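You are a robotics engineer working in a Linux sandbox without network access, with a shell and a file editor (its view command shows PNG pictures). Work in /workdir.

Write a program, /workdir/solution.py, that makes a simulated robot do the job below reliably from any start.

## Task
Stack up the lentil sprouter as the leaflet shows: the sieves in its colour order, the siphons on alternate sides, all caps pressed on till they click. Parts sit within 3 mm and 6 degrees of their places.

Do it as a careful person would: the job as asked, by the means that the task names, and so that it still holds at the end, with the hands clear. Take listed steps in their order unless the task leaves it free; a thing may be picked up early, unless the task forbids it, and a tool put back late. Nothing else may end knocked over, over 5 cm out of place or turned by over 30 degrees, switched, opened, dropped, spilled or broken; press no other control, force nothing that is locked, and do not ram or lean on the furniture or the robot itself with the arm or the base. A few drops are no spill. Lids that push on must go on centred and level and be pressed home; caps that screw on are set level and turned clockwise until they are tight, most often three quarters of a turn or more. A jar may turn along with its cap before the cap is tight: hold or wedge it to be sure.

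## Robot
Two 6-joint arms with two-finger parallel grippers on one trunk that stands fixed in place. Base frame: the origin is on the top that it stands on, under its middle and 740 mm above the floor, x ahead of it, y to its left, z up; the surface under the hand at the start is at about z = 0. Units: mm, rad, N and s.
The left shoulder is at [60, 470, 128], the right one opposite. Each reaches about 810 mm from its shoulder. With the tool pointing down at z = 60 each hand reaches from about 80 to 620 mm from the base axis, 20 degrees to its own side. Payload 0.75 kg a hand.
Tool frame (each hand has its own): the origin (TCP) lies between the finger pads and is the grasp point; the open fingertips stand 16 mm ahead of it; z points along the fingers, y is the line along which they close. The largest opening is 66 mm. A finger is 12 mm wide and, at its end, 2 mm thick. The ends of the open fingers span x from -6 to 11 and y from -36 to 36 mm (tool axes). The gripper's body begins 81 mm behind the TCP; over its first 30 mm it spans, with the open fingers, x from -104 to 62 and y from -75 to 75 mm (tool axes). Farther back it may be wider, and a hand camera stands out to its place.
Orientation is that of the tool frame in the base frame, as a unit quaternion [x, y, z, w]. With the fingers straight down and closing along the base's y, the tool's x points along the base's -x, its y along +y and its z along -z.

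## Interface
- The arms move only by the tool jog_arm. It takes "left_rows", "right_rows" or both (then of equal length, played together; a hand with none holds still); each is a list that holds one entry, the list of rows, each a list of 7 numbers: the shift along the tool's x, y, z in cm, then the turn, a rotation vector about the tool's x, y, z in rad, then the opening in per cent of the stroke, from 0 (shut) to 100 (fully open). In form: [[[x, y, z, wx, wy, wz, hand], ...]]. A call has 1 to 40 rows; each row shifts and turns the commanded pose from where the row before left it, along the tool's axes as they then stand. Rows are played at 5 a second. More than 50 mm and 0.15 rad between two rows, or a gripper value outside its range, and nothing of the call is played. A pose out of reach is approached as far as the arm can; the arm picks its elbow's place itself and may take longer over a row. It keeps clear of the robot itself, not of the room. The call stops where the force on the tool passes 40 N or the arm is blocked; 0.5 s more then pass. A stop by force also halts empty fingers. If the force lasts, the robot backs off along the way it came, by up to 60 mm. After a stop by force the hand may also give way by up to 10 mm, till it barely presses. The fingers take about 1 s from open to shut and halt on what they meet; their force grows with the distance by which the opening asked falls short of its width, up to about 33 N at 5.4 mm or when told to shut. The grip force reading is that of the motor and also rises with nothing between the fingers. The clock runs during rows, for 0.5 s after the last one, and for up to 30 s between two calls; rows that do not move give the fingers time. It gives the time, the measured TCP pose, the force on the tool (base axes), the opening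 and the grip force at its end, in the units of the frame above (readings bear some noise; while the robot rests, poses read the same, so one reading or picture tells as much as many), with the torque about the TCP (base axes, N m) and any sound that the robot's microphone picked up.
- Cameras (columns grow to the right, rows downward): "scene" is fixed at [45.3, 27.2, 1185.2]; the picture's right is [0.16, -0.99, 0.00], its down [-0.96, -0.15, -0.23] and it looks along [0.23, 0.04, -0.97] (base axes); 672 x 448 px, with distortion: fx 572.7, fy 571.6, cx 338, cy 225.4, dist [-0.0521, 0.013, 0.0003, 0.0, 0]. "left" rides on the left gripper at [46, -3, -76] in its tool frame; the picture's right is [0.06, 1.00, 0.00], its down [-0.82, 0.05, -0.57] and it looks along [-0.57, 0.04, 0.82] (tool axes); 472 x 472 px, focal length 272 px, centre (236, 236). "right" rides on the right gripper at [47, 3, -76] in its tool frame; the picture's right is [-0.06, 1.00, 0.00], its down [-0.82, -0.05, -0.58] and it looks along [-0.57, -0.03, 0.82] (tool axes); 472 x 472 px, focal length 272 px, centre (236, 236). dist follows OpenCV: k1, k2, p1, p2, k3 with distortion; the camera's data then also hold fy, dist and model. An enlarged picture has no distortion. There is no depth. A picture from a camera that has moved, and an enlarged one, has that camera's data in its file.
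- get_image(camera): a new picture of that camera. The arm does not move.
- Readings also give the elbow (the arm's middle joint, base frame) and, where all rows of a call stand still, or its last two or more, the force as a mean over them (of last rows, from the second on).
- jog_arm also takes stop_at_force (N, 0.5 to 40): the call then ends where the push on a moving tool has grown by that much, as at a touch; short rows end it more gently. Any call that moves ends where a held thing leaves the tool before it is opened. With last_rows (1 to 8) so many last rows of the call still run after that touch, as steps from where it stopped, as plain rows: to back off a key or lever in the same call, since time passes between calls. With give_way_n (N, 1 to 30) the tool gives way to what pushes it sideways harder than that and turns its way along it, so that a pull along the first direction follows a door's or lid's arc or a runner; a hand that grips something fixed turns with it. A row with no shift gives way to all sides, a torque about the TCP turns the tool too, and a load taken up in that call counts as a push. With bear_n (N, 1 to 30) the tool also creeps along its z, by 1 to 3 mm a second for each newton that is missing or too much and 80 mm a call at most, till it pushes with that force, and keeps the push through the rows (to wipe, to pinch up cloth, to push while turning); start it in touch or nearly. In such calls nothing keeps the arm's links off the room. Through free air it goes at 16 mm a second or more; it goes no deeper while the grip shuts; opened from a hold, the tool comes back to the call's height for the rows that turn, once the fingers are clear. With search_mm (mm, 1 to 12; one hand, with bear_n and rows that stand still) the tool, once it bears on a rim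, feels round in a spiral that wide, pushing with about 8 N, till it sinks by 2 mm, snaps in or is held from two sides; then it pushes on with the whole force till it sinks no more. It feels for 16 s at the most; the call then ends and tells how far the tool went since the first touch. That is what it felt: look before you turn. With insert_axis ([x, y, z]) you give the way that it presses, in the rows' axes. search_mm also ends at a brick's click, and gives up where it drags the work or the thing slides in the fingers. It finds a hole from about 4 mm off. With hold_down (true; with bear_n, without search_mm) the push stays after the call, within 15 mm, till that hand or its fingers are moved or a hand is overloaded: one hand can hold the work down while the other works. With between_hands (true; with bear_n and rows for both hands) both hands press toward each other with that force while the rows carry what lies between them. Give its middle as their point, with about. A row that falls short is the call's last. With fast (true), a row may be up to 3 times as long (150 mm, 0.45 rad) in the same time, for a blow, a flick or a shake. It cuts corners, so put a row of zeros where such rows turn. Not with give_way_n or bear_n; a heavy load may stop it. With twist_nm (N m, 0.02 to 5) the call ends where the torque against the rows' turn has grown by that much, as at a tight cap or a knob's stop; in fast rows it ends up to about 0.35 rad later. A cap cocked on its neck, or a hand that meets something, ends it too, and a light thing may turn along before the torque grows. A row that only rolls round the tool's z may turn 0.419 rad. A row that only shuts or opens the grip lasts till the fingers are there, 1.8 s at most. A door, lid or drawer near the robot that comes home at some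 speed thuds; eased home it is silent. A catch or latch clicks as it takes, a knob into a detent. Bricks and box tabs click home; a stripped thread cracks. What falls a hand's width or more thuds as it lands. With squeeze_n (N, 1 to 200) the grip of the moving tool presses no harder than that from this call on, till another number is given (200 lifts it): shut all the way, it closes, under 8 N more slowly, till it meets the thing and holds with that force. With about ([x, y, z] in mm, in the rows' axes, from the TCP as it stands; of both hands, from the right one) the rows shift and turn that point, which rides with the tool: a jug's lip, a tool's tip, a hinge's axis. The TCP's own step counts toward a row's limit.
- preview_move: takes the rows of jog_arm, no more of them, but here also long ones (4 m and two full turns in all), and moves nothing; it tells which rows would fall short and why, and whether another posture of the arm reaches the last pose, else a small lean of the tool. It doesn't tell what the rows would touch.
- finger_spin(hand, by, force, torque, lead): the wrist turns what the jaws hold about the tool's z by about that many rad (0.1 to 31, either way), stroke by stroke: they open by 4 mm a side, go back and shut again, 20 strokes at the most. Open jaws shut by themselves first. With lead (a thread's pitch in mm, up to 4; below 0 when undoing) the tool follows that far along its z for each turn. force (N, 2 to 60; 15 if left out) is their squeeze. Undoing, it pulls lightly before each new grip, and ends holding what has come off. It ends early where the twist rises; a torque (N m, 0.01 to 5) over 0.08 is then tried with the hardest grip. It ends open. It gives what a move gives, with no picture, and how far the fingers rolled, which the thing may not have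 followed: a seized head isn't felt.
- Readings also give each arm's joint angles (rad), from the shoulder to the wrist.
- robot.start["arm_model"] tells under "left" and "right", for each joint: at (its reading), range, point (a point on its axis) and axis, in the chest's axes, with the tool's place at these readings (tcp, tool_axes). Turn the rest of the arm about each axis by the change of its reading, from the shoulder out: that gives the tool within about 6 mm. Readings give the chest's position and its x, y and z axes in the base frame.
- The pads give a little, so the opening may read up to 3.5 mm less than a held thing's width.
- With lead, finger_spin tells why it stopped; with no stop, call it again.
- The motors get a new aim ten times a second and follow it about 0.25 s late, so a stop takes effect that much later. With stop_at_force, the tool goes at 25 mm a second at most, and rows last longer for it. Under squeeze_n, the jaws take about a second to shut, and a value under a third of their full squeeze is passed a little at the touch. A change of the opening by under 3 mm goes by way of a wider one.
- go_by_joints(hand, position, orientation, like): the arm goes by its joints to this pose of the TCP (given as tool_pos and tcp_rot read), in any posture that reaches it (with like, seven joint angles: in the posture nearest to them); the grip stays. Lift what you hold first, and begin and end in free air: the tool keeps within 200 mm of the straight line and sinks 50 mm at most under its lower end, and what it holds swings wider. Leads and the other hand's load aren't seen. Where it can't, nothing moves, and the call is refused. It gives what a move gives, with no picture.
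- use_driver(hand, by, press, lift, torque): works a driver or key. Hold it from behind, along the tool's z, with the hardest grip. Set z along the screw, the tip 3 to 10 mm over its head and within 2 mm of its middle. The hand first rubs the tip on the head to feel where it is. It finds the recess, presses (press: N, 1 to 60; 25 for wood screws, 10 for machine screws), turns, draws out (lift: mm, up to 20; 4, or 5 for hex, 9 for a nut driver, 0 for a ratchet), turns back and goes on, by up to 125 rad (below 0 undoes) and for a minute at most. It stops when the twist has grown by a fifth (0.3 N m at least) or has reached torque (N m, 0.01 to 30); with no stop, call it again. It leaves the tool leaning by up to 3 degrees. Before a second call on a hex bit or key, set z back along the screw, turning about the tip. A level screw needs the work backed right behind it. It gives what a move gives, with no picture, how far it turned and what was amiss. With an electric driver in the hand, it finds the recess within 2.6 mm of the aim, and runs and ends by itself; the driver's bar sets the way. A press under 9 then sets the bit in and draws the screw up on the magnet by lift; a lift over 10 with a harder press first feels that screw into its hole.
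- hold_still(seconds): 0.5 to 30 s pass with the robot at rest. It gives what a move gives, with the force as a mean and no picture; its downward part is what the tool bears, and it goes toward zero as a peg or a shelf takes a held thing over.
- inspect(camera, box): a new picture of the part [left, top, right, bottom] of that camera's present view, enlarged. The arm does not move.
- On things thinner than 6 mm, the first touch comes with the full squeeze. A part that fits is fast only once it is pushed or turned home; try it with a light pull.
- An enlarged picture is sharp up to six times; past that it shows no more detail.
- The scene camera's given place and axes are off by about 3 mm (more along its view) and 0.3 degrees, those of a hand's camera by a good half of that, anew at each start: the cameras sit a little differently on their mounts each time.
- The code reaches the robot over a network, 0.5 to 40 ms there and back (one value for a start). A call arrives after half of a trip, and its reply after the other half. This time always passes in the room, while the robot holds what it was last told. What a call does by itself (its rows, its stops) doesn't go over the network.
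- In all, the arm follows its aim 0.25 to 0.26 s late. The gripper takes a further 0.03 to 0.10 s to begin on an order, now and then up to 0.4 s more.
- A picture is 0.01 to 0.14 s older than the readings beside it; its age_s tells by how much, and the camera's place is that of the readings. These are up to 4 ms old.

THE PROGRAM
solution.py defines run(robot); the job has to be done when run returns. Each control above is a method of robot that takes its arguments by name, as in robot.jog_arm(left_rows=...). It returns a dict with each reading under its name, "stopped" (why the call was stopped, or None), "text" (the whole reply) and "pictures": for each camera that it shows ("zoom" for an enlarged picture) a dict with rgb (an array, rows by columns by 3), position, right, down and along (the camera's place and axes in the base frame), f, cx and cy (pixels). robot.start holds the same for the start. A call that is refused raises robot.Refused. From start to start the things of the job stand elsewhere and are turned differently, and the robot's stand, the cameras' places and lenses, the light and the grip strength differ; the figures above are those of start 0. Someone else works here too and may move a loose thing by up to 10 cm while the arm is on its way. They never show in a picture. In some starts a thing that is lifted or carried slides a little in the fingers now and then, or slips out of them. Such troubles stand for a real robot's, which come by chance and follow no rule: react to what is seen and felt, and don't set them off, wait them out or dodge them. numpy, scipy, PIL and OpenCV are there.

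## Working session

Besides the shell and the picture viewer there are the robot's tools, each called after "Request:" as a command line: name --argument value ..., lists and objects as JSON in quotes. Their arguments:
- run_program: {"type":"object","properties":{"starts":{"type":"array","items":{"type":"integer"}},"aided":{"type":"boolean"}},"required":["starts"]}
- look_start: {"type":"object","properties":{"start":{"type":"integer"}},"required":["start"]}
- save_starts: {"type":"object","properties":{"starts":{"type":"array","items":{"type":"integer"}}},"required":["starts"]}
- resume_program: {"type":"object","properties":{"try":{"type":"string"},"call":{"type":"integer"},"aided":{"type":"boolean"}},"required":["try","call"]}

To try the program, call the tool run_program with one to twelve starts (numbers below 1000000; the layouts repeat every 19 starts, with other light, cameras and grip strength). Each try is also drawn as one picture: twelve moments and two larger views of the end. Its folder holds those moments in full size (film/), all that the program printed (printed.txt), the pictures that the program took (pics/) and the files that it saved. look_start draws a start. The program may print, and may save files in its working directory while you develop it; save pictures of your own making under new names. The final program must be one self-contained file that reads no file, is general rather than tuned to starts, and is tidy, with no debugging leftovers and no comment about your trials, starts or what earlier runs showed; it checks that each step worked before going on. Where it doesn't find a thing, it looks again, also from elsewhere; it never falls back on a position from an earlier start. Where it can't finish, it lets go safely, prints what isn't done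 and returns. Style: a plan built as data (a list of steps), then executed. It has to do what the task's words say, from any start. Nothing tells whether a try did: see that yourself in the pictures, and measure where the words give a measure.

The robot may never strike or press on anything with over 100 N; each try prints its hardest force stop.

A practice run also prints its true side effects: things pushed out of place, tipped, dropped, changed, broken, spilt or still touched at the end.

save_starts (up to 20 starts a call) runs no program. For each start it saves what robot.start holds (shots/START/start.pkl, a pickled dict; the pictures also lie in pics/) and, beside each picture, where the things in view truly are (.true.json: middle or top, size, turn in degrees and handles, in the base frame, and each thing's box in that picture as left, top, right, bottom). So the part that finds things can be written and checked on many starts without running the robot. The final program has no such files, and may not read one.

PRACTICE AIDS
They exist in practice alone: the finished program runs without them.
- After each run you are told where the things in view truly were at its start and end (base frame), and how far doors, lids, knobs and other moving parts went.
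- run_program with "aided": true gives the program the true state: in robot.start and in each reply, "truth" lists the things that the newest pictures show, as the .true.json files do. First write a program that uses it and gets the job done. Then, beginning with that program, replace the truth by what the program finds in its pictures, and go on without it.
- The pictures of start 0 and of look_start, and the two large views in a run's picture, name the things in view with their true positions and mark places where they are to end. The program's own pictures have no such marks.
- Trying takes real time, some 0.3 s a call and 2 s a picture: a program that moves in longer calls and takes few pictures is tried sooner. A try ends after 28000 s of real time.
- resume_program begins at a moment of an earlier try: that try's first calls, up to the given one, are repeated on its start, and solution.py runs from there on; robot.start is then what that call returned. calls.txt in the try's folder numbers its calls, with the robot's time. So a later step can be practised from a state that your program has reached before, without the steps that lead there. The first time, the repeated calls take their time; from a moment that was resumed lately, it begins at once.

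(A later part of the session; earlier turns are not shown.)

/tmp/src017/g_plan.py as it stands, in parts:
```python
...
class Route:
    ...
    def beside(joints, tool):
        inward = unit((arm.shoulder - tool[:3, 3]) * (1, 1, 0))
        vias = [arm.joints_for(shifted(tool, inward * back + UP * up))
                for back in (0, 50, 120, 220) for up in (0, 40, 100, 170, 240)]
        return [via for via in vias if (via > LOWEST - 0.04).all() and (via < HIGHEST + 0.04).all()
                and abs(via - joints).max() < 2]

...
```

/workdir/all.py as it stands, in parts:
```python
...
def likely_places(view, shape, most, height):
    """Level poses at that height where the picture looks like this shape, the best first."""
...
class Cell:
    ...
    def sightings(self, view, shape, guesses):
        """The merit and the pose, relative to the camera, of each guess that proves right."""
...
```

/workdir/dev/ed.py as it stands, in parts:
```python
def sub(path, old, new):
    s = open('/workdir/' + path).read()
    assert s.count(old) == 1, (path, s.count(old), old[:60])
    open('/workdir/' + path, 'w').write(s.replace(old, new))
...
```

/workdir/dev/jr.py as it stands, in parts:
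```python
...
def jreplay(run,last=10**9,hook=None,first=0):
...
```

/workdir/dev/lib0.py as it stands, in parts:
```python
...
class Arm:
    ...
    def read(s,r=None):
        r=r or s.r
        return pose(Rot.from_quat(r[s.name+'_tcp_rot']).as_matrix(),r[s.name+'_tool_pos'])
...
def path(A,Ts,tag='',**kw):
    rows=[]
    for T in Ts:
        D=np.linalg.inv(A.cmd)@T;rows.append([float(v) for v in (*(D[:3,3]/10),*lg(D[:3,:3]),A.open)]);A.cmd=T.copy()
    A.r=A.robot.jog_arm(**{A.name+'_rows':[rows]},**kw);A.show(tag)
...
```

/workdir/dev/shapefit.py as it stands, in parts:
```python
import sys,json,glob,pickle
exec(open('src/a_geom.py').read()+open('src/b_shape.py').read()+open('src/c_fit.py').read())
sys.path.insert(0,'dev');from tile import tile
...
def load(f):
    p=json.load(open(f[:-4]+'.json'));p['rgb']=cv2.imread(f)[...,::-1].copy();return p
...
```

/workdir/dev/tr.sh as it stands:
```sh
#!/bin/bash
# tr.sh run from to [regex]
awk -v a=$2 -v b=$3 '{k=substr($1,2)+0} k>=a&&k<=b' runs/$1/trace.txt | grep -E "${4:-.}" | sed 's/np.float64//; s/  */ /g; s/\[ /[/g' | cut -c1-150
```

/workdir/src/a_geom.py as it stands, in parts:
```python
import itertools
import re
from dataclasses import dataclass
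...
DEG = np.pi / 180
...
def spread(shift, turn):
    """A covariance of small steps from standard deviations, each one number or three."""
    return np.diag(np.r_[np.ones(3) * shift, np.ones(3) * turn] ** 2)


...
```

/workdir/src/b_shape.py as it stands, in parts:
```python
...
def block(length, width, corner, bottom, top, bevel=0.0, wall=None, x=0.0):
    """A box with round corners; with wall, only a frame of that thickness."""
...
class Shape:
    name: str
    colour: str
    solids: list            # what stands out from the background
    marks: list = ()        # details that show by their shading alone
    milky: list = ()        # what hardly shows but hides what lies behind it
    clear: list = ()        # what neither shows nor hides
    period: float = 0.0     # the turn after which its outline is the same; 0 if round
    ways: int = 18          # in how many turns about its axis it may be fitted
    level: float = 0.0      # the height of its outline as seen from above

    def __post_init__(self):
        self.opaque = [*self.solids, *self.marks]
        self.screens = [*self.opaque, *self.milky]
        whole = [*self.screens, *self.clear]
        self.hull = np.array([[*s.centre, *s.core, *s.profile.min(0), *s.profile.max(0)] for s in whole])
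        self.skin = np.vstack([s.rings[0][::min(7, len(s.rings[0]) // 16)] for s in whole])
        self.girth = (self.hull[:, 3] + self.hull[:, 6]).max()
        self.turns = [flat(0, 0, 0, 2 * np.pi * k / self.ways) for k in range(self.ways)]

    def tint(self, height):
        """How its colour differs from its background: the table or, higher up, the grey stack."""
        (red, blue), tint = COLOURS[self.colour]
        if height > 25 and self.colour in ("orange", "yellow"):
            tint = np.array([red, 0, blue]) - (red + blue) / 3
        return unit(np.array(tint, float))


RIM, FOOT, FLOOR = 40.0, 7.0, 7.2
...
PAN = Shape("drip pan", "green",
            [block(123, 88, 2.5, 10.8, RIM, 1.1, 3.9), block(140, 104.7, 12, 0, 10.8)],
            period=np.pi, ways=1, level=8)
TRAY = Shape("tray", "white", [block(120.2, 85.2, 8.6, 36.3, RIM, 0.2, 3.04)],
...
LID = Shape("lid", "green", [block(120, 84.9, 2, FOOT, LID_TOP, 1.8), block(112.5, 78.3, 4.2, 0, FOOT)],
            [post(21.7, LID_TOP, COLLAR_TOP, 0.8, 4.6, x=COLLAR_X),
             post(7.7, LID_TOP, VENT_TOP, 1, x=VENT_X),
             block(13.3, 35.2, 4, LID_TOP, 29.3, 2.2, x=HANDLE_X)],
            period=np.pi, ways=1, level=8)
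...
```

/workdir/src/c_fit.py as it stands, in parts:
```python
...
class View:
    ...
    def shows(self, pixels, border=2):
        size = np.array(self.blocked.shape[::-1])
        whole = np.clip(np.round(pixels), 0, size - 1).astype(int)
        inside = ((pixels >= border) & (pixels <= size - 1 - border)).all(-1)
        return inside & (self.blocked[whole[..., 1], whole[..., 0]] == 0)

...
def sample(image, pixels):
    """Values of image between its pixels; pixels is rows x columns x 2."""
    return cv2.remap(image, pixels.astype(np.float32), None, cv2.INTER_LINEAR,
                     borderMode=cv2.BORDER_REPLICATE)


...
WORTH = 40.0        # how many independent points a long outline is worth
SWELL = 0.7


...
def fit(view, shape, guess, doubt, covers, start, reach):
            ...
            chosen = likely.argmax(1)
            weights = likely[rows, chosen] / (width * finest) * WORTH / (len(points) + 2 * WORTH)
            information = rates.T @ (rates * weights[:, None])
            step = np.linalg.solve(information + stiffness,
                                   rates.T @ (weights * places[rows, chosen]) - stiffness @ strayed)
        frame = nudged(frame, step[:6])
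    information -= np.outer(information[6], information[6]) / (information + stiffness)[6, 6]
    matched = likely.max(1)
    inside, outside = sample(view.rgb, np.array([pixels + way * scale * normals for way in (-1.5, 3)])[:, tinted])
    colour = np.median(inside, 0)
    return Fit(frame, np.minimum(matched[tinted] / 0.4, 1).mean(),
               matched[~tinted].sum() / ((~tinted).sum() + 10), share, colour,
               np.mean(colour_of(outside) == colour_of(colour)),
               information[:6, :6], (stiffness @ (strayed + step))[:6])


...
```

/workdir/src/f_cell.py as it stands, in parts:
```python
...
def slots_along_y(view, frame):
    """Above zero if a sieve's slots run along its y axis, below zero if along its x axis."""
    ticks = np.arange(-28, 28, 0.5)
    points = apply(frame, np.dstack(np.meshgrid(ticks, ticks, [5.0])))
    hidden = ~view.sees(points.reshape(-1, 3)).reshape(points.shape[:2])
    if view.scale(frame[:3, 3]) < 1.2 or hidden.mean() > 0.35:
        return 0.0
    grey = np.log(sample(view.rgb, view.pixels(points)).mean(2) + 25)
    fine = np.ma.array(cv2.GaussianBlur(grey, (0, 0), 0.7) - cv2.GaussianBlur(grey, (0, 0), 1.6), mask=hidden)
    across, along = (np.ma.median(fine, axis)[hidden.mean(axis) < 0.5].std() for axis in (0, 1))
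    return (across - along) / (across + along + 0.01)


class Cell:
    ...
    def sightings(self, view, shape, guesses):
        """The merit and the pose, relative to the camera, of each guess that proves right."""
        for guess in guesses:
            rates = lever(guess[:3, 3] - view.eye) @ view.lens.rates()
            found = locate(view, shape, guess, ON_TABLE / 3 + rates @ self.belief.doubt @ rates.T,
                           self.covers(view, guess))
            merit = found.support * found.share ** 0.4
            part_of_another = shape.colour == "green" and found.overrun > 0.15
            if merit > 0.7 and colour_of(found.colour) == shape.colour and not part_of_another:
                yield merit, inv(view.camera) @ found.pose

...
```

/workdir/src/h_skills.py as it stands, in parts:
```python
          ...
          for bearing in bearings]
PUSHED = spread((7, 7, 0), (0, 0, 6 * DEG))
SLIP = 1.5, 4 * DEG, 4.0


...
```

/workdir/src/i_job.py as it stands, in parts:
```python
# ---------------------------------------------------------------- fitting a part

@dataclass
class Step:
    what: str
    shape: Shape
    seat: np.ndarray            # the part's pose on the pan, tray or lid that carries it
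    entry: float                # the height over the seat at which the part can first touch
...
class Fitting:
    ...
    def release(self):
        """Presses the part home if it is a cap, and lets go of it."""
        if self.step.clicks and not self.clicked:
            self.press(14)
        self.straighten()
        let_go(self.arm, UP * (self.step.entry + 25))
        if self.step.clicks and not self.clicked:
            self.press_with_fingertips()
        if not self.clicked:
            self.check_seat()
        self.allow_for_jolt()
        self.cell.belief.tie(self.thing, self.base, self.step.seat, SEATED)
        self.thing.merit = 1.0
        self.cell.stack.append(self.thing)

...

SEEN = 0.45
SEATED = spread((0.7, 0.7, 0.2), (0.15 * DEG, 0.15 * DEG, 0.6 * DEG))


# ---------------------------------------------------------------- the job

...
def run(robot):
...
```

```bash
cd /workdir && cat dev/pans.py; cat dev/ed.py; cat dev/rec.py; cat dev/sum.py; ls runs | tail -15; ls shots | tr '\n' ' '
```

```text
import os;os.environ['OMP_NUM_THREADS']='1';os.environ['OPENBLAS_NUM_THREADS']='1'
exec(open('dev/jr.py').read())
import multiprocessing as mp
def setpan(solids,marks=(),milky=()):
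    PAN.solids,PAN.marks,PAN.milky=solids,marks,milky;PAN.__post_init__()
W=PAN.solids[0]
for a in sys.argv[2:]: exec(a)
class Stop(Exception): pass
def one(run):
    o=[]
    def hook(cell,name,k,a,R):
        if name=='Cell.discover':
            for v in a[1]:
                for m,seen in cell.sightings(v,PAN,likely_places(v,PAN,5,0)):
                    p=(v.camera@seen)[:2,3];o.append((m,abs(p[0]-380)<50 and abs(p[1]-35)<60))
            raise Stop
    try: jreplay(run,10**9,hook)
    except Stop: pass
    return '%s:%.0f/%.0f'%(run[9:],100*max([m for m,t in o if t],default=0),100*max([m for m,t in o if not t],default=0))
runs=[r[5:] for p in sys.argv[1].split(',') for r in sorted(glob.glob('runs/'+p.replace('_','_start')))]
with mp.Pool(2) as p: print(*p.map(one,runs,1))
def sub(path, old, new):
    s = open('/workdir/' + path).read()
    assert s.count(old) == 1, (path, s.count(old), old[:60])
    open('/workdir/' + path, 'w').write(s.replace(old, new))
def between(path, start, end, new):
    s = open('/workdir/' + path).read()
    assert s.count(start) == 1, (path, s.count(start), start)
    i = s.index(start); j = s.index(end, i + 1) if end else len(s)
    open('/workdir/' + path, 'w').write(s[:i] + new + s[j:])

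import pickle,time,sys
np.set_printoptions(precision=2,suppress=True,linewidth=200)
class Rec:
    def __init__(s,robot):
        s._r=robot;s.start=robot.start;s.Refused=robot.Refused;s.log=[('start',{},s._strip(robot.start))]
    def _strip(s,r):
        return {**{k:v for k,v in r.items() if k!='pictures'},'pictures':{c:{k:v for k,v in p.items() if k!='rgb'} for c,p in (r.get('pictures') or {}).items()}}
    def __getattr__(s,n):
        if n.startswith('_'): raise AttributeError(n)
        def f(**kw):
            r=getattr(s._r,n)(**kw);s.log.append((n,kw,s._strip(r)));return r
        return f
    def save(s): pickle.dump(s.log,open('log.pkl','wb'));pickle.dump(JOURNAL,open('journal.pkl','wb'))
import builtins,io,os
SHAPES={s.name:s for s in [*PARTS,LEAFLET]}
REC=[None]
def trace(*a): a[0]=="" or print(f'[{len(REC[0].log)-1+REC[0].first}]' if REC[0] else '',*a,file=TR,flush=True)
TR=open('trace.txt','w') if not os.path.exists('src') else sys.stdout
SEENFITS=[None,{}]
def show(tag):
    view,fits=SEENFITS
    trace(tag,'H' if view.lens.hand else 'S',*['%s %.2f/%.2f'%(t.shape.name[:5],f.support,f.share) for t,f in fits.items()])
    im=cv2.resize(view.rgb[...,::-1].astype(np.uint8),None,fx=2,fy=2,interpolation=cv2.INTER_CUBIC)
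    for (t,f),col in zip(fits.items(),[(255,0,255),(255,255,0),(0,255,255)]*9):
        for u in view.pixels(contour(view,t.shape,t.frame)[0]): cv2.circle(im,tuple(np.round(((u+.5)*2-.5)*16).astype(int)),16,col,-1,cv2.LINE_AA,4)
    if REC[0]: cv2.imwrite('v%04d_%s_%s.jpg'%(len(REC[0].log)-1+REC[0].first,view.lens.hand.name[0] if view.lens.hand else 'S',tag),im)
class Pk(pickle.Pickler):
    def persistent_id(s,o):
        if isinstance(o,Shape): return o.name
        if isinstance(o,Rec): return 'robot'
        if isinstance(o,type) and o.__name__ in globals() and globals()[o.__name__] is o and o.__module__==Rec.__module__: return 'class '+o.__name__
class Un(pickle.Unpickler):
    def persistent_load(s,n): return REC[0] if n=='robot' else globals()[n[6:]] if n.startswith('class ') else SHAPES[n]
def checkpoint(cell,state):
    a=cell.arms[0]
    if REC[0].log[-1][0]!='jog_arm': cell.call('hold_still',seconds=.5)
    Pk(open('ck%d.pkl'%(len(REC[0].log)-1+REC[0].first),'wb')).dump((cell,state));pass
def begin(robot):
    robot=REC[0]=Rec(robot);robot.first=0
    if RESUME:
        robot.first=RESUME[1];return Un(open('/workdir/runs/%s/ck%d.pkl'%RESUME,'rb')).load()
    return Cell(robot),None
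def truth_of(thing,base):
    if not REC[0]: return ''
    for n,k,r in REC[0].log[::-1][:3]:
        T=r.get('truth') or []
        def near(b):
            c=apply(b.frame,(0,0,b.shape.skin[:,2].max()/2));L=[t for t in T if b.shape.name in t['name'].replace(' seed','') and norm(c-t['centre'])<22]
            return min(L,key=lambda t:norm(c-t['centre']),default=None),c
        (a,ca),(b,cb)=near(thing),near(base)
        if a and b: return 'err %s tilt %s'%((ca-cb)-np.subtract(a['centre'],b['centre']),a['tilt'])
    return ''

JOURNAL=[];DEPTH=[0]
def enc(a):
    if isinstance(a,Body): return ('body',a.shape.name,a.frame.copy(),a.hand and a.hand.name)
    if isinstance(a,Arm): return ('arm',a.name)
    if isinstance(a,View): return ('view',a.index)
    if isinstance(a,Cell): return ('cell',)
    if isinstance(a,Belief): return ('belief',)
    if isinstance(a,Grasp): return ('grasp',a.tool,a.width)
    if isinstance(a,Fitting): return ('list',[enc(a.thing),enc(a.base),enc(a.step.seat),enc(a.arm)])
    if isinstance(a,list): return ('list',[enc(x) for x in a])
    if isinstance(a,dict): return ('raw',None)
    return ('raw',a)
def journalled(f,name):
    def g(*a,**k):
        if DEPTH[0]==0 and REC[0]: JOURNAL.append((name,len(REC[0].log)-1,[enc(x) for x in a]))
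        DEPTH[0]+=1
        try: r=f(*a,**k)
        finally: DEPTH[0]-=1
        if isinstance(r,View): r.index=len(REC[0].log)-1;SEENFITS[:]=r,{}
        if name=='Cell.review': SEENFITS[1].update(r)
        return r
    return g
def keep_journal():
    for n in 'Cell.call Cell.view_from Cell.zoom Cell.track Cell.review Cell.measure Cell.take_stock Cell.discover Cell.discover_leaflet Cell.forget Belief.loosen Belief.tie Body.pass_to Fitting.misfit'.split():
        c,m=n.split('.');setattr(globals()[c],m,journalled(getattr(globals()[c],m),n))
    for n in('attach','show'): globals()[n]=journalled(globals()[n],n)
import sys,glob,re
for d in sorted(glob.glob(f'runs/{sys.argv[1]}*'),key=lambda d:int(d.split('start')[1])):
    o=[];last=None
    for l in open(d+'/trace.txt'):
        m=re.match(r'\[(\d+)\] (\w+) ?(.*)',l)
        if not m:
            if re.match(r'\w+.*:',l) and not l.startswith('Traceback'): o.append('!!'+l.strip()[:100])
            continue
        k,w,rest=m.groups();t=None
        if w=='STEP': t='|'+rest[:2]+re.sub(r'\D','',' '.join(rest.split()[:-2]))
        elif w=='RETRY': t='r'
        elif w in('TROUBLE','GAVE','CRASH'): t=f'[{k}]{w[0]}:'+rest.replace('the ','')[:70] if 'lies otherwise' not in rest else '~'
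        elif w in('moved','forget'): t=f'[{k}]{w}:{rest[:4]}'
        elif w in('relay','DONE'): t=w
        elif w=='REPLY' and not rest.startswith('snap') : t=f'[{k}]<{re.sub(r"stopped in row . |None |; the commanded.*","",rest)[:80]}>'
        if t:
            b=re.sub(r'\[\d+\]','',t)
            o.append('"' if b==last and len(b)>2 else t);last=b
    print(d[5:],*o)
021_start70
021_start71
021_start72
021_start73
021_start75
022_start58
022_start59
022_start60
022_start61
022_start64
022_start65
022_start66
022_start67
022_start72
022_start74
0 1 10 11 12 13 14 15 16 17 18 19 2 20 21 22 23 24 25 26 27 28 29 3 30 31 32 33 34 35 36 37 4 5 6 7 8 9 
```

```bash
cd /workdir && python3 - <<'E'
import sys; sys.path.insert(0,'dev')
from ed import *
sub('src/b_shape.py','''            [block(123, 88, 2.5, 10.8, RIM, 1.1, 3.9), block(140, 104.7, 12, 0, 10.8)],
            period=np.pi, ways=1, level=8)''','''            [block(123, 88, 2.5, 10.8, RIM, 1.1, 3.9), block(140, 104.7, 12, 9.8, 10.8)],
            [block(140, 104.7, 12, 0, 9.8)], period=np.pi, ways=1, level=8)''')
E
cat > dev/pans2.py <<'E'
import os;os.environ['OMP_NUM_THREADS']='1';os.environ['OPENBLAS_NUM_THREADS']='1'
exec(open('dev/jr.py').read())
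import multiprocessing as mp
class Stop(Exception): pass
def one(run):
    o=[]
    def hook(cell,name,k,a,R):
        if name=='Cell.discover':
            for v in a[1]:
              for sh in (PAN,LID):
                for m,seen in cell.sightings(v,sh,likely_places(v,sh,5,0)):
                    p=(v.camera@seen)[:2,3];o.append('%s%.0f@%d,%d'%(sh.name[0],100*m,*p))
            raise Stop
    try: jreplay(run,10**9,hook)
    except Stop: pass
    return run+' '+' '.join(o)
runs=[r[5:] for p in sys.argv[1].split(',') for r in sorted(glob.glob('runs/'+p.replace('_','_start')))]
with mp.Pool(2) as p: print(*p.map(one,runs,1),sep='\n')
E
time python3 dev/pans2.py '022_*,021_*,019_*' 2>&1 | tail -32
```

```text
022_start58 d100@362,38 l99@499,-341 l100@499,-342 d93@362,38 l88@499,-341
022_start59 d97@392,2 d96@392,2 d96@392,3 l92@522,-436 l91@522,-436
022_start60 d86@400,75 d89@402,77 d93@401,76
022_start61 d76@388,75 d97@390,77 d100@389,77 d78@389,77 d77@389,75
022_start64 d94@402,10 d98@393,-9 d92@401,6 l96@597,-373 d88@401,8 d97@392,-11 d91@401,6 l96@598,-372
022_start65 d100@392,75 d100@392,75 d80@392,74 d97@392,75
022_start66 l99@605,-417 l98@605,-417 l98@605,-417
022_start67 d100@393,71 d100@392,71 l79@556,-269 d76@547,-284 l100@557,-268 d75@534,-274 l100@557,-268 l100@557,-268
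022_start72 d71@397,74 d100@398,74 l100@519,-306 l100@519,-306 d100@398,74 l100@519,-306 d95@398,74
022_start74 d99@404,12 d96@408,17 l75@618,-305 l79@639,-293 d86@408,17 l85@618,-304
021_start57 d74@393,68 d71@393,68 d100@393,68 d100@393,68 l100@643,-240 l100@643,-240
021_start62 d100@394,3 d97@394,3 d95@394,3 l100@542,-445 l100@542,-445 l79@542,-445
021_start63 d100@393,66 d93@393,66 l96@608,-229 l94@608,-229 d94@393,66 d88@393,66
021_start68 d100@396,0 d99@396,0
021_start69 d100@399,63 l99@625,-243 d95@399,63 l99@625,-243
021_start70 d100@397,-8 d100@396,-7 d98@398,-9 l93@551,-441 d98@397,-8 l93@551,-442 d92@397,-9
021_start71 d89@393,-1 d100@393,-1 l90@627,-307 l98@626,-307 d91@393,-1
021_start72 d71@397,74 d100@398,74 l100@519,-306 l100@519,-306 d100@398,74 l100@519,-306 d95@398,74
021_start73 d95@402,5 d94@402,4
021_start75 d100@395,3 d100@395,3 d98@395,2
019_start39 d100@362,44 d100@362,44 d99@362,44
019_start4 d82@384,77 d76@386,80 d82@385,79 l72@548,-328 l72@548,-328
019_start40 d99@391,2 d98@391,1 d98@391,2
019_start41 d96@406,78 d95@406,78 l97@557,-226 d84@406,78 d75@540,-237 l100@558,-226 d74@539,-238 l100@558,-226
019_start45 d99@403,-1 d86@403,0 l98@613,-374 l95@613,-374 d98@404,-1
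019_start46 d82@393,68 d94@393,68 l100@577,-346 l100@577,-346 d100@393,68
019_start47 d99@366,29 d95@366,28
019_start48 d100@394,78 d100@393,77 l70@559,-262 d100@393,76 l74@560,-260
019_start55 d99@391,-8 d99@391,-8 d96@391,-8
real	3m42.887s
user	7m6.964s
sys	0m2.549s
```

```bash
cd /workdir && for s in 64 66 74; do echo == $s; grep -E "add drip|forget drip|moved drip" runs/022_start$s/trace.txt; ls runs/022_start$s | grep -v "^v0\|^ck" | tr '\n' ' '; python3 - <<E
import pickle
L=pickle.load(open('runs/022_start$s/log.pkl','rb'))
print([t['centre'] for t in L[0][2]['truth'] if 'pan' in t['name']])
E
done; cat dev/jr.py
```

```text
== 64
[18] add drip pan [397.66  -1.78   0.  ]
calls.txt film film.png journal.pkl log.pkl pics printed.txt solution.py trace.txt [[393.0, -1.0, 20.0]]
== 66
[25] add drip pan [371.27  33.09   0.  ]
calls.txt film film.png journal.pkl log.pkl pics printed.txt solution.py trace.txt [[370.0, 30.0, 20.0]]
== 74
[19] add drip pan [404.16  12.28  -0.  ]
calls.txt film film.png journal.pkl log.pkl pics printed.txt solution.py trace.txt [[393.0, -1.0, 20.0]]
# journal replay: re-runs perception of a recorded run with the present src
exec(open('dev/play.py').read())
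import os
SH={s.name:s for s in [*PARTS,LEAFLET]}
EV=[];VERB=[False];NOW=[0]
def trace(*a):
    EV.append((NOW[0],*a))
    if VERB[0]: print(f'[{NOW[0]}]',*a)
def show(*a): pass
def centre(b): return apply(b.frame,(0,0,b.shape.skin[:,2].max()/2))
def true_of(r,shape,frame,lim=12):
    c=apply(frame,(0,0,shape.skin[:,2].max()/2))
    return min([t for t in r.get('truth') or [] if shape.name in t['name'].replace(' seed','') and norm(c-t['centre'])<lim],key=lambda t:norm(c-t['centre']),default=None)
class Feeder:
    class Refused(Exception): pass
    def __init__(s,run): s.log=load_run(run);s.start=fill(s.log[0][2]);s.k=0
    def __getattr__(s,n):
        if n.startswith('_'): raise AttributeError(n)
        return lambda **kw: fill(s.log[s.k+1][2]) if n in('get_image','inspect') else s.log[s.k+1][2]
os.makedirs('/tmp/snap',exist_ok=True)
class Pk(pickle.Pickler):
    def persistent_id(s,o): return o.name if isinstance(o,Shape) else 'robot' if isinstance(o,Feeder) else None
def jreplay(run,last=10**9,hook=None,first=0):
    R=Feeder(run);cell=Cell(R);J=pickle.load(open(f'runs/{run}/journal.pkl','rb'));V={};res=[];EV.clear();tag=None;fits={}
    i0=0
    if first:
        I=[int(f.split('@')[1]) for f in glob.glob(f'/tmp/snap/{run}@*')];i0=max([i for i in I if J[i][1]<=first],default=min(I))
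        class Un(pickle.Unpickler):
            def persistent_load(s,n): return R if n=='robot' else SH[n]
        cell=Un(open(f'/tmp/snap/{run}@{i0}','rb')).load()
    def dec(e):
        if e[0]=='body':
            sh,fr=SH[e[1]],e[2];c=cell.all_of(sh);held=[t for t in c if t.hand and e[3]]
            t=min(held or c,key=lambda t:norm(t.place-fr[:3,3]),default=None)
            if t is None or not held and norm(t.place-fr[:3,3])>25:
                trace('LOST',e[1])
                if len(c)>=PARTS.get(sh,1) and t not in cell.stack and PARTS.get(sh)==1: cell.things.remove(t)
                t=Body(cell.belief,fr.copy(),ON_TABLE,shape=sh);cell.things.append(t)
            n=18 if not sh.period else round(2*np.pi/sh.period)
            turn=min((flat(0,0,0,2*np.pi*i/n) for i in range(n)),key=lambda T:norm(offset(t.frame@T,fr)[3:]));t.local=t.local@turn
            return t
        if e[0]=='arm': return cell.arms[e[1]=='right']
        if e[0]=='view': return V[e[1]]
        if e[0]=='list': return [dec(x) for x in e[1]]
        if e[0]=='grasp': return Grasp(e[1],e[2],(),0)
        return cell if e[0]=='cell' else cell.belief if e[0]=='belief' else e[1]
    for i,(name,k,args) in enumerate(J):
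        if k>last: break
        if i<i0: continue
        if not first and (name=='attach' or J[i-1][0]=='Belief.tie'): Pk(open(f'/tmp/snap/{run}@{i}','wb')).dump(cell)
        R.k=NOW[0]=k
        if name=='Belief.loosen' and len(args[1][1])>1: a=[cell.belief,cell.stack[args[1][1][0][1]!='drip pan':],dec(args[2])]
        elif name=='Cell.track' and len(args[2][1])>1:
            b=dec(args[2][1][0]);a=[cell,dec(args[1]),[b]+[t for t in cell.stack if t is not b],dec(args[3])]
        else: a=[dec(x) for x in args]
        if not cell.stack and name=='Cell.track' and cell.all_of(PAN): cell.stack.append(cell.all_of(PAN)[0])
        if name=='Cell.track' and a[2][0].hand: a[3]=play_between_pads(a[2][0],*SLIP)
        if name=='Belief.loosen' and a[1][0].hand: a[2]=play_between_pads(a[1][0],0.7,2*DEG)
        if hook and hook(cell,name,k,a,R): continue
        if name=='show':
            tag=a[0];trace(tag,*['%s %.2f/%.2f'%(t.shape.name[:5],f.support,f.share) for t,f in fits.items()])
            res+=[dict(kind='fit',run=run,k=k,tag=tag,shape=t.shape.name,support=f.support,share=f.share,held=bool(t.hand)) for t,f in fits.items()];fits={};continue
        if name=='Fitting.misfit':
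            th,base,seat,arm=a[0];r=R.log[k][2]
            if R.log[k][0]=='get_image':
                tb=true_of(r,base.shape,base.frame,16);ta=tb and true_of(r,th.shape,shifted(th.frame,tb['centre']-centre(base)),13)
                if ta:
                    e=centre(th)-centre(base)-np.subtract(ta['centre'],tb['centre']);t=tag
                    if tag=='look' and R.log[k-1][0]!='get_image': t='aim'
                    res.append(dict(kind='err',run=run,k=k,tag=t,shape=th.shape.name,e=e));trace('err',e,'base',centre(base)-tb['centre'],'tilt',ta['tilt'],round(min(tilt_of(th.frame),np.pi-tilt_of(th.frame))/DEG,1))
            continue
        out=(getattr(a[0],name.split('.')[1])(*a[1:]) if '.' in name else globals()[name](*a))
        if isinstance(out,View): V={kk:v for kk,v in V.items() if kk>k-30};V[k+1]=out
        if name=='Cell.track': fits[a[2][0]]=out
        if name=='Cell.review': fits.update(out)
        if name=='Belief.tie' and not a[1].hand and a[1] not in cell.stack: cell.stack.append(a[1])
        if name=='Body.pass_to' and a[1] is None:
            for arm in cell.arms: arm.load=None
            if a[0].shape in(CAP,VENT) and a[0].place[2]>25: cell.stack.append(a[0])
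    return cell,res,V
def picture(view,shape,frame,covers=(),k=2,crop=True,size=500,label=''):
    pts,nr,tints,_=contour(view,shape,frame,covers);px=view.pixels(pts);allpx=view.pixels(silhouette(view,shape,frame)[0]).clip(0,471)
    pl,me=edges_across(view,px,nr,tints,3);w=max(.7,.22*view.scale(frame[:3,3]));m=(me*np.exp(-.5*(pl/w)**2)).max(1)
    c=(allpx.min(0)+allpx.max(0))/2;k=size/(np.ptp(allpx,axis=0).max()+30);M=np.array([[k,0,size/2-k*c[0]],[0,k,size/2-k*c[1]]])
    im=cv2.warpAffine((255*(view.rgb[...,::-1]/255)**.7).astype(np.uint8),M,(size,size),flags=cv2.INTER_CUBIC)
    for u,mm in zip(px,m): cv2.circle(im,tuple(np.round((u*k+M[:,2])*16).astype(int)),20,(0,255,0) if mm>.3 else (255,255,0) if mm>.12 else (255,0,255),-1,cv2.LINE_AA,4)
    cv2.putText(im,label,(3,14),0,.5,(0,255,255));return im
```

```bash
cd /workdir && grep -l "STEP" runs/*/trace.txt | wc -l; grep -c "STEP" runs/*/trace.txt | awk -F: '{s+=$2} END {print s}'; grep -E "slipped|thud|slid too" runs/*/trace.txt | cut -c1-150; grep -hE "TROUBLE" runs/02[12]*/trace.txt | sed 's/^\[[0-9]*\] //' | sort | uniq -c | sort -rn
```

```text
46
635
runs/017_start12/trace.txt:[102] TROUBLE the siphon cap has slid too far in the fingers
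runs/017_start5/trace.txt:[130] TROUBLE the siphon cap has slid too far in the fingers
runs/017_start5/trace.txt:[168] TROUBLE the siphon cap has slid too far in the fingers
runs/017_start5/trace.txt:[200] TROUBLE the siphon cap has slid too far in the fingers
runs/017_start5/trace.txt:[233] TROUBLE the siphon cap has slid too far in the fingers
runs/019_start4/trace.txt:[352] TROUBLE the green sieve has slid too far in the fingers
runs/022_start65/trace.txt:[425] TROUBLE the lid slipped out of the fingers
     16 TROUBLE the yellow sieve lies otherwise than it seemed to
     13 TROUBLE the green sieve lies otherwise than it seemed to
     12 TROUBLE the blue sieve lies otherwise than it seemed to
      8 TROUBLE the vent cap would not go into its place
      8 TROUBLE the purple sieve lies otherwise than it seemed to
      6 TROUBLE the orange sieve lies otherwise than it seemed to
      4 TROUBLE the tray is not where it was seen
      2 TROUBLE the yellow sieve does not sit level in its place
      2 TROUBLE the siphon cap would not go into its place
      2 TROUBLE the lid is not where it was seen
      1 TROUBLE the right arm stopped short
      1 TROUBLE the lid slipped out of the fingers
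      1 TROUBLE the green sieve is not where it was seen
```

```bash
cd /workdir && bash dev/tr.sh 022_start65 412 450 | cut -c1-170; echo; grep -E "moved" runs/02[12]*/trace.txt runs/019*/trace.txt | sed 's/runs.//; s/.trace.txt//' | awk '{print $1,$3,$4}' | tr '\n' ';' | cut -c1-3000
```

```text
[412] misfit [0.04 0.05 2.46 -0.44 -0.09 0.1 ] 2.5 
[413] REPLY snap None
[413] misfit [-0.08 0.34 1.91 -0.2 -0.37 -0.01] 2.0 
[413] lean [-2.11 0.61 0. ] [-2.26 0.99 0. ]
[413] misfit [-0.08 0.34 1.91 -0.2 -0.37 -0.01] 2.0 
[414] settle [1.07 0.65 -1.69]
[415] settle [0.65 0.66 -1.8 ]
[417] STEP lid 864.5 168
[417] route lid [578.52 -337.49 -0. ] 5.437834872469914 ('right', (1, (-0.6981317007977318)))
[420] take H lid 1.00/1.00
[422] take H lid 1.00/0.83
[423] settle [-0.1 -0.04 0.96]
[424] gap 34.8
[425] forget lid [578.74 -338.2 63.63]
[425] TROUBLE the lid slipped out of the fingers
[427] add lid [572.77 -346.02 0. ]
[427] stock H lid 1.00/0.81
[427] route lid [572.9 -345.66 -0.01] 5.379905723524093 ('right', (1, (-0.6981317007977318)))
[429] take H lid 1.00/1.00
[431] take H lid 1.00/0.84
[432] settle [-0.12 -0.55 0.83]
[433] gap 34.9
[434] lookouts [(-75, (1.0)), (0, np.float64(0.5))]
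[436] base H tray 0.93/0.78
[438] own H lid 1.00/0.72
[439] moved tray 0.6246985610930335
[439] look H tray 0.89/0.36 lid 0.92/0.93
[439] misfit [-0.2 -1.52 24.85 0.75 0.12 -0.29] 25.7 err [-1.15 -1.75 0.5 ] tilt 0
[442] look H tray 0.84/0.38 lid 0.79/0.93
[442] misfit [0.19 1.84 16.35 -0.13 0.01 0.23] 16.5 err [-0.77 -1.15 1. ] tilt 1
[443] settle [0.47 -0.38 0.23]
[443] misfit [-0.61 0.33 9.76 -0.13 0.32 0.3 ] 10.1 err [-0.49 0.34 0.41] tilt 1
[444] misfit [-0.02 0.12 1.61 0.16 -0. -0.03] 1.8 err [-0.99 0.06 0.26] tilt 1
[446] own H lid 0.91/0.72
[447] touch H lid 0.91/0.90
[447] misfit [-0.41 0.73 1.42 0.4 -0.15 0.21] 1.9 err [-0.41 -0.4 1.07] tilt 0
[447] misfit [-0.41 0.73 1.42 0.4 -0.15 0.21] 1.9 err [-0.41 -0.4 1.07] tilt 0
[447] lean [0.44 -0.39 0. ] [-0. 0.26 0. ]
[447] misfit [-0.41 0.73 1.42 0.4 -0.15 0.21] 1.9 err [-0.41 -0.4 1.07] tilt 0
[450] end H lid 0.95/0.90
[450] misfit [0.08 0.86 0.99 0.71 0.25 0.29] 1.9 err [0.19 -0.35 0.64] tilt 0

021_start57:[332] yellow sieve;021_start57:[341] yellow sieve;021_start57:[500] lid 0.7748265777382086;021_start57:[503] lid 0.7232315641205254;021_start62:[111] tray 0.8255398432785422;021_start62:[310] yellow sieve;021_start62:[315] yellow sieve;021_start62:[337] yellow sieve;021_start62:[346] yellow sieve;021_start62:[373] yellow sieve;021_start62:[377] yellow sieve;021_start63:[85] tray 0.4271584644859061;021_start63:[194] orange sieve;021_start63:[195] orange sieve;021_start63:[201] orange sieve;021_start63:[208] orange sieve;021_start63:[364] tray 0.6667361125579933;021_start63:[371] yellow sieve;021_start63:[374] yellow sieve;021_start63:[526] lid 0.7146440347672546;021_start63:[555] funnel 0.4741960164571149;021_start68:[145] orange sieve;021_start68:[226] tray 0.6026341996544936;021_start68:[313] yellow sieve;021_start68:[669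] tray 0.44342211963052336;021_start69:[147] orange sieve;021_start69:[301] tray 0.6070428730106697;021_start69:[312] yellow sieve;021_start70:[118] tray 0.7356770463510017;021_start70:[170] siphon cap;021_start70:[461] lid 0.701854880902725;021_start71:[143] tray 0.5683940435815832;021_start71:[297] tray 0.6560365035054229;021_start71:[335] yellow sieve;021_start72:[45] drip pan;021_start72:[179] tray 0.7756718966007093;021_start72:[391] purple sieve;021_start72:[485] funnel 0.4596605998326383;021_start72:[488] funnel 0.48569097836104036;021_start72:[511] vent cap;021_start72:[521] vent cap;021_start72:[537] vent cap;021_start73:[150] orange sieve;021_start73:[155] orange sieve;021_start73:[270] tray 0.6762577100445508;021_start73:[298] yellow sieve;021_start73:[305] yellow sieve;021_start73:[314] yellow sieve;021_start73:[315] yellow sieve;021_start75:[97] siphon cap;021_start75:[140] tray 0.6111288322935521;021_start75:[167] siphon cap;021_start75:[457] lid 0.6916963803347775;022_start58:[229] tray 0.6224301932314893;022_start58:[516] lid 0.8023741980586752;022_start59:[150] orange sieve;022_start59:[167] tray 0.7149568696587504;022_start59:[247] siphon cap;022_start59:[248] tray 0.7568506888317827;022_start59:[431] lid 0.8285386893952512;022_start60:[46] drip pan;022_start61:[156] orange sieve;022_start61:[258] siphon cap;022_start61:[374] tray 0.6153550125507402;022_start65:[439] tray 0.6246985610930335;022_start66:[133] tray 0.5523436169832266;022_start66:[187] siphon cap;022_start66:[294] tray 0.572203219478041;022_start66:[372] tray 0.6341744383120628;022_start67:[174] tray 0.7023324510789309;022_start67:[277] tray 0.654253467025293;022_start67:[351] tray 0.7222212012941204;022_start67:[370] tray 0.7724021008587616;022_start72:[45] drip pan;022_start72:[100] tray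 0.8671198148611088;022_start72:[103] tray 0.6485077463734676;022_start72:[126] tray 0.4665024095798826;022_start72:[149] tray 0.634401511639096;022_start72:[320] yellow sieve;022_start72:[339] tray 0.7648162700445787;022_start72:[362] tray 0.40142666650064773;022_start72:[388] purple sieve;022_start72:[508] vent cap;022_start74:[233] tray 0.534181858
```

```bash
cd /workdir && python3 - <<'E'
import sys; sys.path.insert(0,'dev')
from ed import *
sub('src/a_geom.py','import itertools\n','''"""Stacks up the lentil sprouter as its leaflet shows.

run() reads the leaflet, turns it into a list of steps and carries them out one by one. The arms
are soft and their readings are off, so one hand fits each part while the other hand's camera
watches. Outlines fitted to the pictures feed one Kalman filter over the arms, cameras and parts.
"""

import itertools
''')
sub('src/b_shape.py','''    level: float = 0.0      # the height of its outline as seen from above
''','''    level: float = 0.0      # the height of its outline as seen from above
    likeness: float = 0.7   # how well an outline must match to be taken for it
''')
sub('src/b_shape.py','period=np.pi, ways=1, level=8)\nTRAY','period=np.pi, ways=1, level=8, likeness=0.8)\nTRAY')
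sub('src/f_cell.py','if merit > 0.7 and','if merit > shape.likeness and')
sub('src/c_fit.py','SWELL = 0.7\n','SWELL = 0.7         # how far blur may move a whole outline, in widths of an edge\n')
sub('src/c_fit.py','''    inside, outside = sample(view.rgb, np.array([pixels + way * scale * normals for way in (-1.5, 3)])[:, tinted])
''','''    beside = np.array([pixels + way * scale * normals for way in (-1.5, 3)])
    inside, outside = sample(view.rgb, beside[:, tinted])
''')
sub('src/f_cell.py','''    fine = np.ma.array(cv2.GaussianBlur(grey, (0, 0), 0.7) - cv2.GaussianBlur(grey, (0, 0), 1.6), mask=hidden)
    across, along = (np.ma.median(fine, axis)''','''    sharp, blurred = (cv2.GaussianBlur(grey, (0, 0), width) for width in (0.7, 1.6))
    fine = np.ma.array(sharp - blurred, mask=hidden)
    across, along = (np.ma.median(fine, axis)''')
sub('src/h_skills.py','''PUSHED = spread((7, 7, 0), (0, 0, 6 * DEG))
SLIP = 1.5, 4 * DEG, 4.0
''','''PUSHED = spread((7, 7, 0), (0, 0, 6 * DEG))     # how far a resting thing may have been nudged
SLIP = 1.5, 4 * DEG, 4.0                        # how far a held one may slide, swivel and sink
''')
sub('src/i_job.py','''SEEN = 0.45
SEATED = spread((0.7, 0.7, 0.2), (0.15 * DEG, 0.15 * DEG, 0.6 * DEG))


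''','')
sub('src/i_job.py','''fitting a part

@dataclass''','''fitting a part

SEEN = 0.45     # the support of its outline below which the stack counts as lost from sight
SEAT_PLAY = spread((0.7, 0.7, 0.2), (0.15 * DEG, 0.15 * DEG, 0.6 * DEG))


@dataclass''')
sub('src/i_job.py','self.step.seat, SEATED)','self.step.seat, SEAT_PLAY)')
E
grep -n "SEATED" -r dev/*.py src | head; grep -n "FIRST_LOOKS\|^HOME" -B1 -A1 src/h_skills.py | head -20; cat dev/mock.py | head -150
```

```text
2-
3:HOME = (0, 260, 300)
4:FIRST_LOOKS = ((40, 400, 250, 0, 0), (55, 500, 280, 20, 0), (60, 380, 200, 0, 90), (20, 430, 230, 10, -70))
5-READING = [(bearing, 330, 380, 33) for bearing in (25, 45, 5)]
--
55-    cell.discover(list(cell.tiles()))
56:    for view in hand_views(itertools.product(cell.arms, FIRST_LOOKS)):
57-        cell.take_stock(view)
# kinematic mock: checks planning of the whole job without vision
__name__='x';exec(open('dev/p1.py').read())
import traceback
LOG=[]
def trace(*a):
    if a[0] in('route','relay','hand over','TROUBLE','lookouts'): LOG.append(a)
def show(*a): pass
def truth_of(*a): return ''
def follow(s,path,pace=0):
    P=np.array(path)
    if (P<LOWEST-.13).any() or (P>HIGHEST+.1).any(): LOG.append(('LIMIT',s.name,P.min(0),P.max(0)))
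    s.joints=path[-1];s.gap=s.gap if s.load else s.opening
def grip(s,o):
    s.opening=o;s.gap=o if o else sys._getframe(1).f_locals['grasp'].width-1
Arm.follow=follow;Arm.grip=grip;Arm.get_in_step=lambda s:None
Cell.view_from=lambda s,a:None;Cell.track=lambda s,v,t,k:Fit(t[0].frame,1,1,1);Cell.share_in_sight=lambda *a:1;Cell.review=lambda *a:{}
def press(s): s.cell.clicked=True
Fitting.press=press
L=layouts();rng=np.random.default_rng(int(sys.argv[2]) if len(sys.argv)>2 else 0)
for k in eval(sys.argv[1]):
    cell=make(k,L);cell.robot.Refused=KeyError;pan=cell.stack[0];pan.merit=1;t0=time.time()
    if len(sys.argv)>2:
        for a in cell.arms: a.errors[:15]=(rng.normal(size=21)*np.sqrt(np.diag(ARM_DOUBT)))[:15]
    if np.sin(yaw_of(pan.frame))>0: pan.local=pan.local@flat(0,0,0,np.pi)
    for s in PARTS: PARTS[s]=len(cell.all_of(s))
    o=[]
    for step in make_plan(list(zip(['green','orange','blue','yellow','purple'],[1,0,1,0,1]))):
        if not any(t.shape is step.shape for t in cell.loose()): continue
        LOG.clear()
        try: persist(cell,do_step,step)
        except Trouble as e: o.append(f'\n  FAILED {step.what}: {LOG[:6]}');break
        for a in LOG: o.append(f'{step.what[:2]}{a[4][0][0].upper() if a[4] else ""}{a[3]:.0f}' if a[0]=='route' else f'relay{a[1]:.0f}' if a[0]=='relay' else f'HO {a[1]:.1f} {a[2]:.1f} {a[3][0]} {a[3][1][1]/DEG:.0f} {a[3][2][1]/DEG:.0f} {a[3][3]}' if a[0]=='hand over' else ' '.join('%d:%.1f'%x for x in a[1])+';' if a[0]=='lookouts' else str(a))
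    try: persist(cell,withdraw)
    except Trouble as e: o.append(str(e))
    print(k,round(time.time()-t0),*o,flush=True)
```

```bash
cd /workdir && python3 - <<'E'
import pickle,glob,collections
C=collections.Counter();K=set()
for f in glob.glob('runs/02[12]*/log.pkl')+glob.glob('runs/019*/log.pkl'):
    L=pickle.load(open(f,'rb'))
    for n,k,r in L:
        if r.get('heard'): C[n,r['heard']]+=1
        if n in('get_image','inspect'): K|={(n,x) for x in r}
print(C);print(sorted(K))
E
cat dev/clicks.sh; bash dev/clicks.sh 021;  bash dev/clicks.sh 022
```

```text
Counter({('jog_arm', 'snap'): 167, ('go_by_joints', 'pop'): 1})
[('get_image', 'pictures'), ('get_image', 'stopped'), ('get_image', 'taken'), ('get_image', 'text'), ('get_image', 'truth'), ('inspect', '1.18 times; it has an f, cx and cy of its own'), ('inspect', '1.35 times; it has an f, cx and cy of its own'), ('inspect', '1.38 times; it has an f, cx and cy of its own'), ('inspect', '1.40 times; it has an f, cx and cy of its own'), ('inspect', '1.41 times; it has an f, cx and cy of its own'), ('inspect', '1.43 times; it has an f, cx and cy of its own'), ('inspect', '1.46 times; it has an f, cx and cy of its own'), ('inspect', '1.47 times; it has an f, cx and cy of its own'), ('inspect', '1.50 times; it has an f, cx and cy of its own'), ('inspect', '1.53 times; it has an f, cx and cy of its own'), ('inspect', '1.56 times; it has an f, cx and cy of its own'), ('inspect', '1.57 times; it has an f, cx and cy of its own'), ('inspect', '1.58 times; it has an f, cx and cy of its own'), ('inspect', '1.61 times; it has an f, cx and cy of its own'), ('inspect', '1.62 times; it has an f, cx and cy of its own'), ('inspect', '1.63 times; it has an f, cx and cy of its own'), ('inspect', '1.65 times; it has an f, cx and cy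 of its own'), ('inspect', '1.72 times; it has an f, cx and cy of its own'), ('inspect', '1.73 times; it has an f, cx and cy of its own'), ('inspect', '1.77 times; it has an f, cx and cy of its own'), ('inspect', '1.79 times; it has an f, cx and cy of its own'), ('inspect', '1.82 times; it has an f, cx and cy of its own'), ('inspect', '1.83 times; it has an f, cx and cy of its own'), ('inspect', '1.84 times; it has an f, cx and cy of its own'), ('inspect', '1.85 times; it has an f, cx and cy of its own'), ('inspect', '1.86 times; it has an f, cx and cy of its own'), ('inspect', '1.88 times; it has an f, cx and cy of its own'), ('inspect', '1.90 times; it has an f, cx and cy of its own'), ('inspect', '1.93 times; it has an f, cx and cy of its own'), ('inspect', '1.95 times; it has an f, cx and cy of its own'), ('inspect', '1.98 times; it has an f, cx and cy of its own'), ('inspect', '1.99 times; it has an f, cx and cy of its own'), ('inspect', '2.00 times; it has an f, cx and cy of its own'), ('inspect', '2.02 times; it has an f, cx and cy of its own'), ('inspect', '2.06 times; it has an f, cx and cy of its own'), ('inspect', '2.07 times; it has an f, cx and cy of its own'), ('inspect', '2.08 times; it has an f, cx and cy of its own'), ('inspect', '2.09 times; it has an f, cx and cy of its own'), ('inspect', '2.10 times; it has an f, cx and cy of its own'), ('inspect', '2.11 times; it has an f, cx and cy of its own'), ('inspect', '2.12 times; it has an f, cx and cy of its own'), ('inspect', '2.13 times; it has an f, cx and cy of its own'), ('inspect', '2.14 times; it has an f, cx and cy of its own'), ('inspect', '2.15 times; it has an f, cx and cy of its own'), ('inspect', '2.16 times; it has an f, cx and cy of its own'), ('inspect', '2.17 times; it has an f, cx and cy of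 its own'), ('inspect', '2.18 times; it has an f, cx and cy of its own'), ('inspect', '2.19 times; it has an f, cx and cy of its own'), ('inspect', '2.21 times; it has an f, cx and cy of its own'), ('inspect', '2.22 times; it has an f, cx and cy of its own'), ('inspect', '2.23 times; it has an f, cx and cy of its own'), ('inspect', '2.24 times; it has an f, cx and cy of its own'), ('inspect', '2.25 times; it has an f, cx and cy of its own'), ('inspect', '2.26 times; it has an f, cx and cy of its own'), ('inspect', '2.27 times; it has an f, cx and cy of its own'), ('inspect', '2.28 times; it has an f, cx and cy of its own'), ('inspect', '2.30 times; it has an f, cx and cy of its own'), ('inspect', '2.31 times; it has an f, cx and cy of its own'), ('inspect', '2.32 times; it has an f, cx and cy of its own'), ('inspect', '2.33 times; it has an f, cx and cy of its own'), ('inspect', '2.34 times; it has an f, cx and cy of its own'), ('inspect', '2.35 times; it has an f, cx and cy of its own'), ('inspect', '2.36 times; it has an f, cx and cy of its own'), ('inspect', '2.37 times; it has an f, cx and cy of its own'), ('inspect', '2.38 times; it has an f, cx and cy of its own'), ('inspect', '2.39 times; it has an f, cx and cy of its own'), ('inspect', '2.40 times; it has an f, cx and cy of its own'), ('inspect', '2.41 times; it has an f, cx and cy of its own'), ('inspect', '2.42 times; it has an f, cx and cy of its own'), ('inspect', '2.43 times; it has an f, cx and cy of its own'), ('inspect', '2.44 times; it has an f, cx and cy of its own'), ('inspect', '2.45 times; it has an f, cx and cy of its own'), ('inspect', '2.46 times; it has an f, cx and cy of its own'), ('inspect', '2.47 times; it has an f, cx and cy of its own'), ('inspect', '2.48 times; it has an f, cx and cy of its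 own'), ('inspect', '2.49 times; it has an f, cx and cy of its own'), ('inspect', '2.50 times; it has an f, cx and cy of its own'), ('inspect', '2.52 times; it has an f, cx and cy of its own'), ('inspect', '2.54 times; it has an f, cx and cy of its own'), ('inspect', '2.55 times; it has an f, cx and cy of its own'), ('inspect', '2.56 times; it has an f, cx and cy of its own'), ('inspect', '2.58 times; it has an f, cx and cy of its own'), ('inspect', '2.59 times; it has an f, cx and cy of its own'), ('inspect', '2.60 times; it has an f, cx and cy of its own'), ('inspect', '2.61 times; it has an f, cx and cy of its own'), ('inspect', '2.63 times; it has an f, cx and cy of its own'), ('inspect', '2.64 times; it has an f, cx and cy of its own'), ('inspect', '2.65 times; it has an f, cx and cy of its own'), ('inspect', '2.66 times; it has an f, cx and cy of its own'), ('inspect', '2.70 times; it has an f, cx and cy of its own'), ('inspect', '2.72 times; it has an f, cx and cy of its own'), ('inspect', '2.73 times; it has an f, cx and cy of its own'), ('inspect', '2.76 times; it has an f, cx and cy of its own'), ('inspect', '2.77 times; it has an f, cx and cy of its own'), ('inspect', '2.78 times; it has an f, cx and cy of its own'), ('inspect', '2.81 times; it has an f, cx and cy of its own'), ('inspect', '2.82 times; it has an f, cx and cy of its own'), ('inspect', '2.83 times; it has an f, cx and cy of its own'), ('inspect', '2.85 times; it has an f, cx and cy of its own'), ('inspect', '2.87 times; it has an f, cx and cy of its own'), ('inspect', '2.90 times; it has an f, cx and cy of its own'), ('inspect', '2.91 times; it has an f, cx and cy of its own'), ('inspect', '2.92 times; it has an f, cx and cy of its own'), ('inspect', '2.93 times; it has an f, cx and cy of its own'),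 ('inspect', '2.95 times; it has an f, cx and cy of its own'), ('inspect', '2.97 times; it has an f, cx and cy of its own'), ('inspect', '2.99 times; it has an f, cx and cy of its own'), ('inspect', '3.00 times; it has an f, cx and cy of its own'), ('inspect', '3.01 times; it has an f, cx and cy of its own'), ('inspect', '3.03 times; it has an f, cx and cy of its own'), ('inspect', '3.04 times; it has an f, cx and cy of its own'), ('inspect', '3.06 times; it has an f, cx and cy of its own'), ('inspect', '3.07 times; it has an f, cx and cy of its own'), ('inspect', '3.08 times; it has an f, cx and cy of its own'), ('inspect', '3.10 times; it has an f, cx and cy of its own'), ('inspect', '3.11 times; it has an f, cx and cy of its own'), ('inspect', '3.12 times; it has an f, cx and cy of its own'), ('inspect', '3.13 times; it has an f, cx and cy of its own'), ('inspect', '3.14 times; it has an f, cx and cy of its own'), ('inspect', '3.15 times; it has an f, cx and cy of its own'), ('inspect', '3.21 times; it has an f, cx and cy of its own'), ('inspect', '3.22 times; it has an f, cx and cy of its own'), ('inspect', '3.23 times; it has an f, cx and cy of its own'), ('inspect', '3.25 times; it has an f, cx and cy of its own'), ('inspect', '3.29 times; it has an f, cx and cy of its own'), ('inspect', '3.31 times; it has an f, cx and cy of its own'), ('inspect', '3.33 times; it has an f, cx and cy of its own'), ('inspect', '3.34 times; it has an f, cx and cy of its own'), ('inspect', '3.41 times; it has an f, cx and cy of its own'), ('inspect', '3.44 times; it has an f, cx and cy of its own'), ('inspect', '3.46 times; it has an f, cx and cy of its own'), ('inspect', '3.50 times; it has an f, cx and cy of its own'), ('inspect', '3.54 times; it has an f, cx and cy of its own'), ('inspect',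 '3.55 times; it has an f, cx and cy of its own'), ('inspect', '3.57 times; it has an f, cx and cy of its own'), ('inspect', '3.81 times; it has an f, cx and cy of its own'), ('inspect', '3.90 times; it has an f, cx and cy of its own'), ('inspect', '3.91 times; it has an f, cx and cy of its own'), ('inspect', '4.26 times; it has an f, cx and cy of its own'), ('inspect', 'pictures'), ('inspect', 'stopped'), ('inspect', 'text'), ('inspect', 'truth')]
for d in runs/$1*; do echo ${d:14} $(grep -E "press|STEP (siphon|vent)|REPLY" $d/trace.txt | awk '{ if($2=="STEP") printf " |"; else if($2=="press") printf " p%s",$3; else printf " %s",$3}'); done
57 | snap | snap p12 | snap | snap | snap p12 | snap p12
62 | snap | snap p12 | snap | snap p14 | snap p12 | snap p12
63 | snap | snap p12 | snap | snap | snap p12 | snap p12
68 | snap | snap p12 | snap p14 | snap | snap p12 | snap p12
69 | snap | snap p12 | snap | snap | snap p12 | snap p12
70 | snap | snap p12 | snap | snap p14 | snap p12 | snap p12
71 | snap | snap p12 | snap p14 | snap p14 | snap p12 | snap p12
72 | snap | snap p12 | snap | snap | snap p12 |
73 | snap | snap | snap | snap p14 | snap | snap p12
75 | snap | snap p12 | snap | snap | snap p12 | snap p12
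58 | snap | snap | snap | snap | snap | snap p14
59 | snap | snap | snap | snap | snap p14 | snap p14
60 | snap | snap | snap | snap | snap | snap p14
61 | snap | snap | snap | snap p14 | snap | snap p14
64 | snap | snap | snap | snap | snap | snap p14
65 | snap | snap | snap | snap | snap | snap p14
66 | snap | snap | snap p14 | snap | snap p14 | snap p14
67 | snap | snap | snap | snap | snap | snap p14
72 | snap | snap | snap | snap | snap | snap p14
74 | snap | snap | snap p14 | snap | snap p14 | snap p14
```

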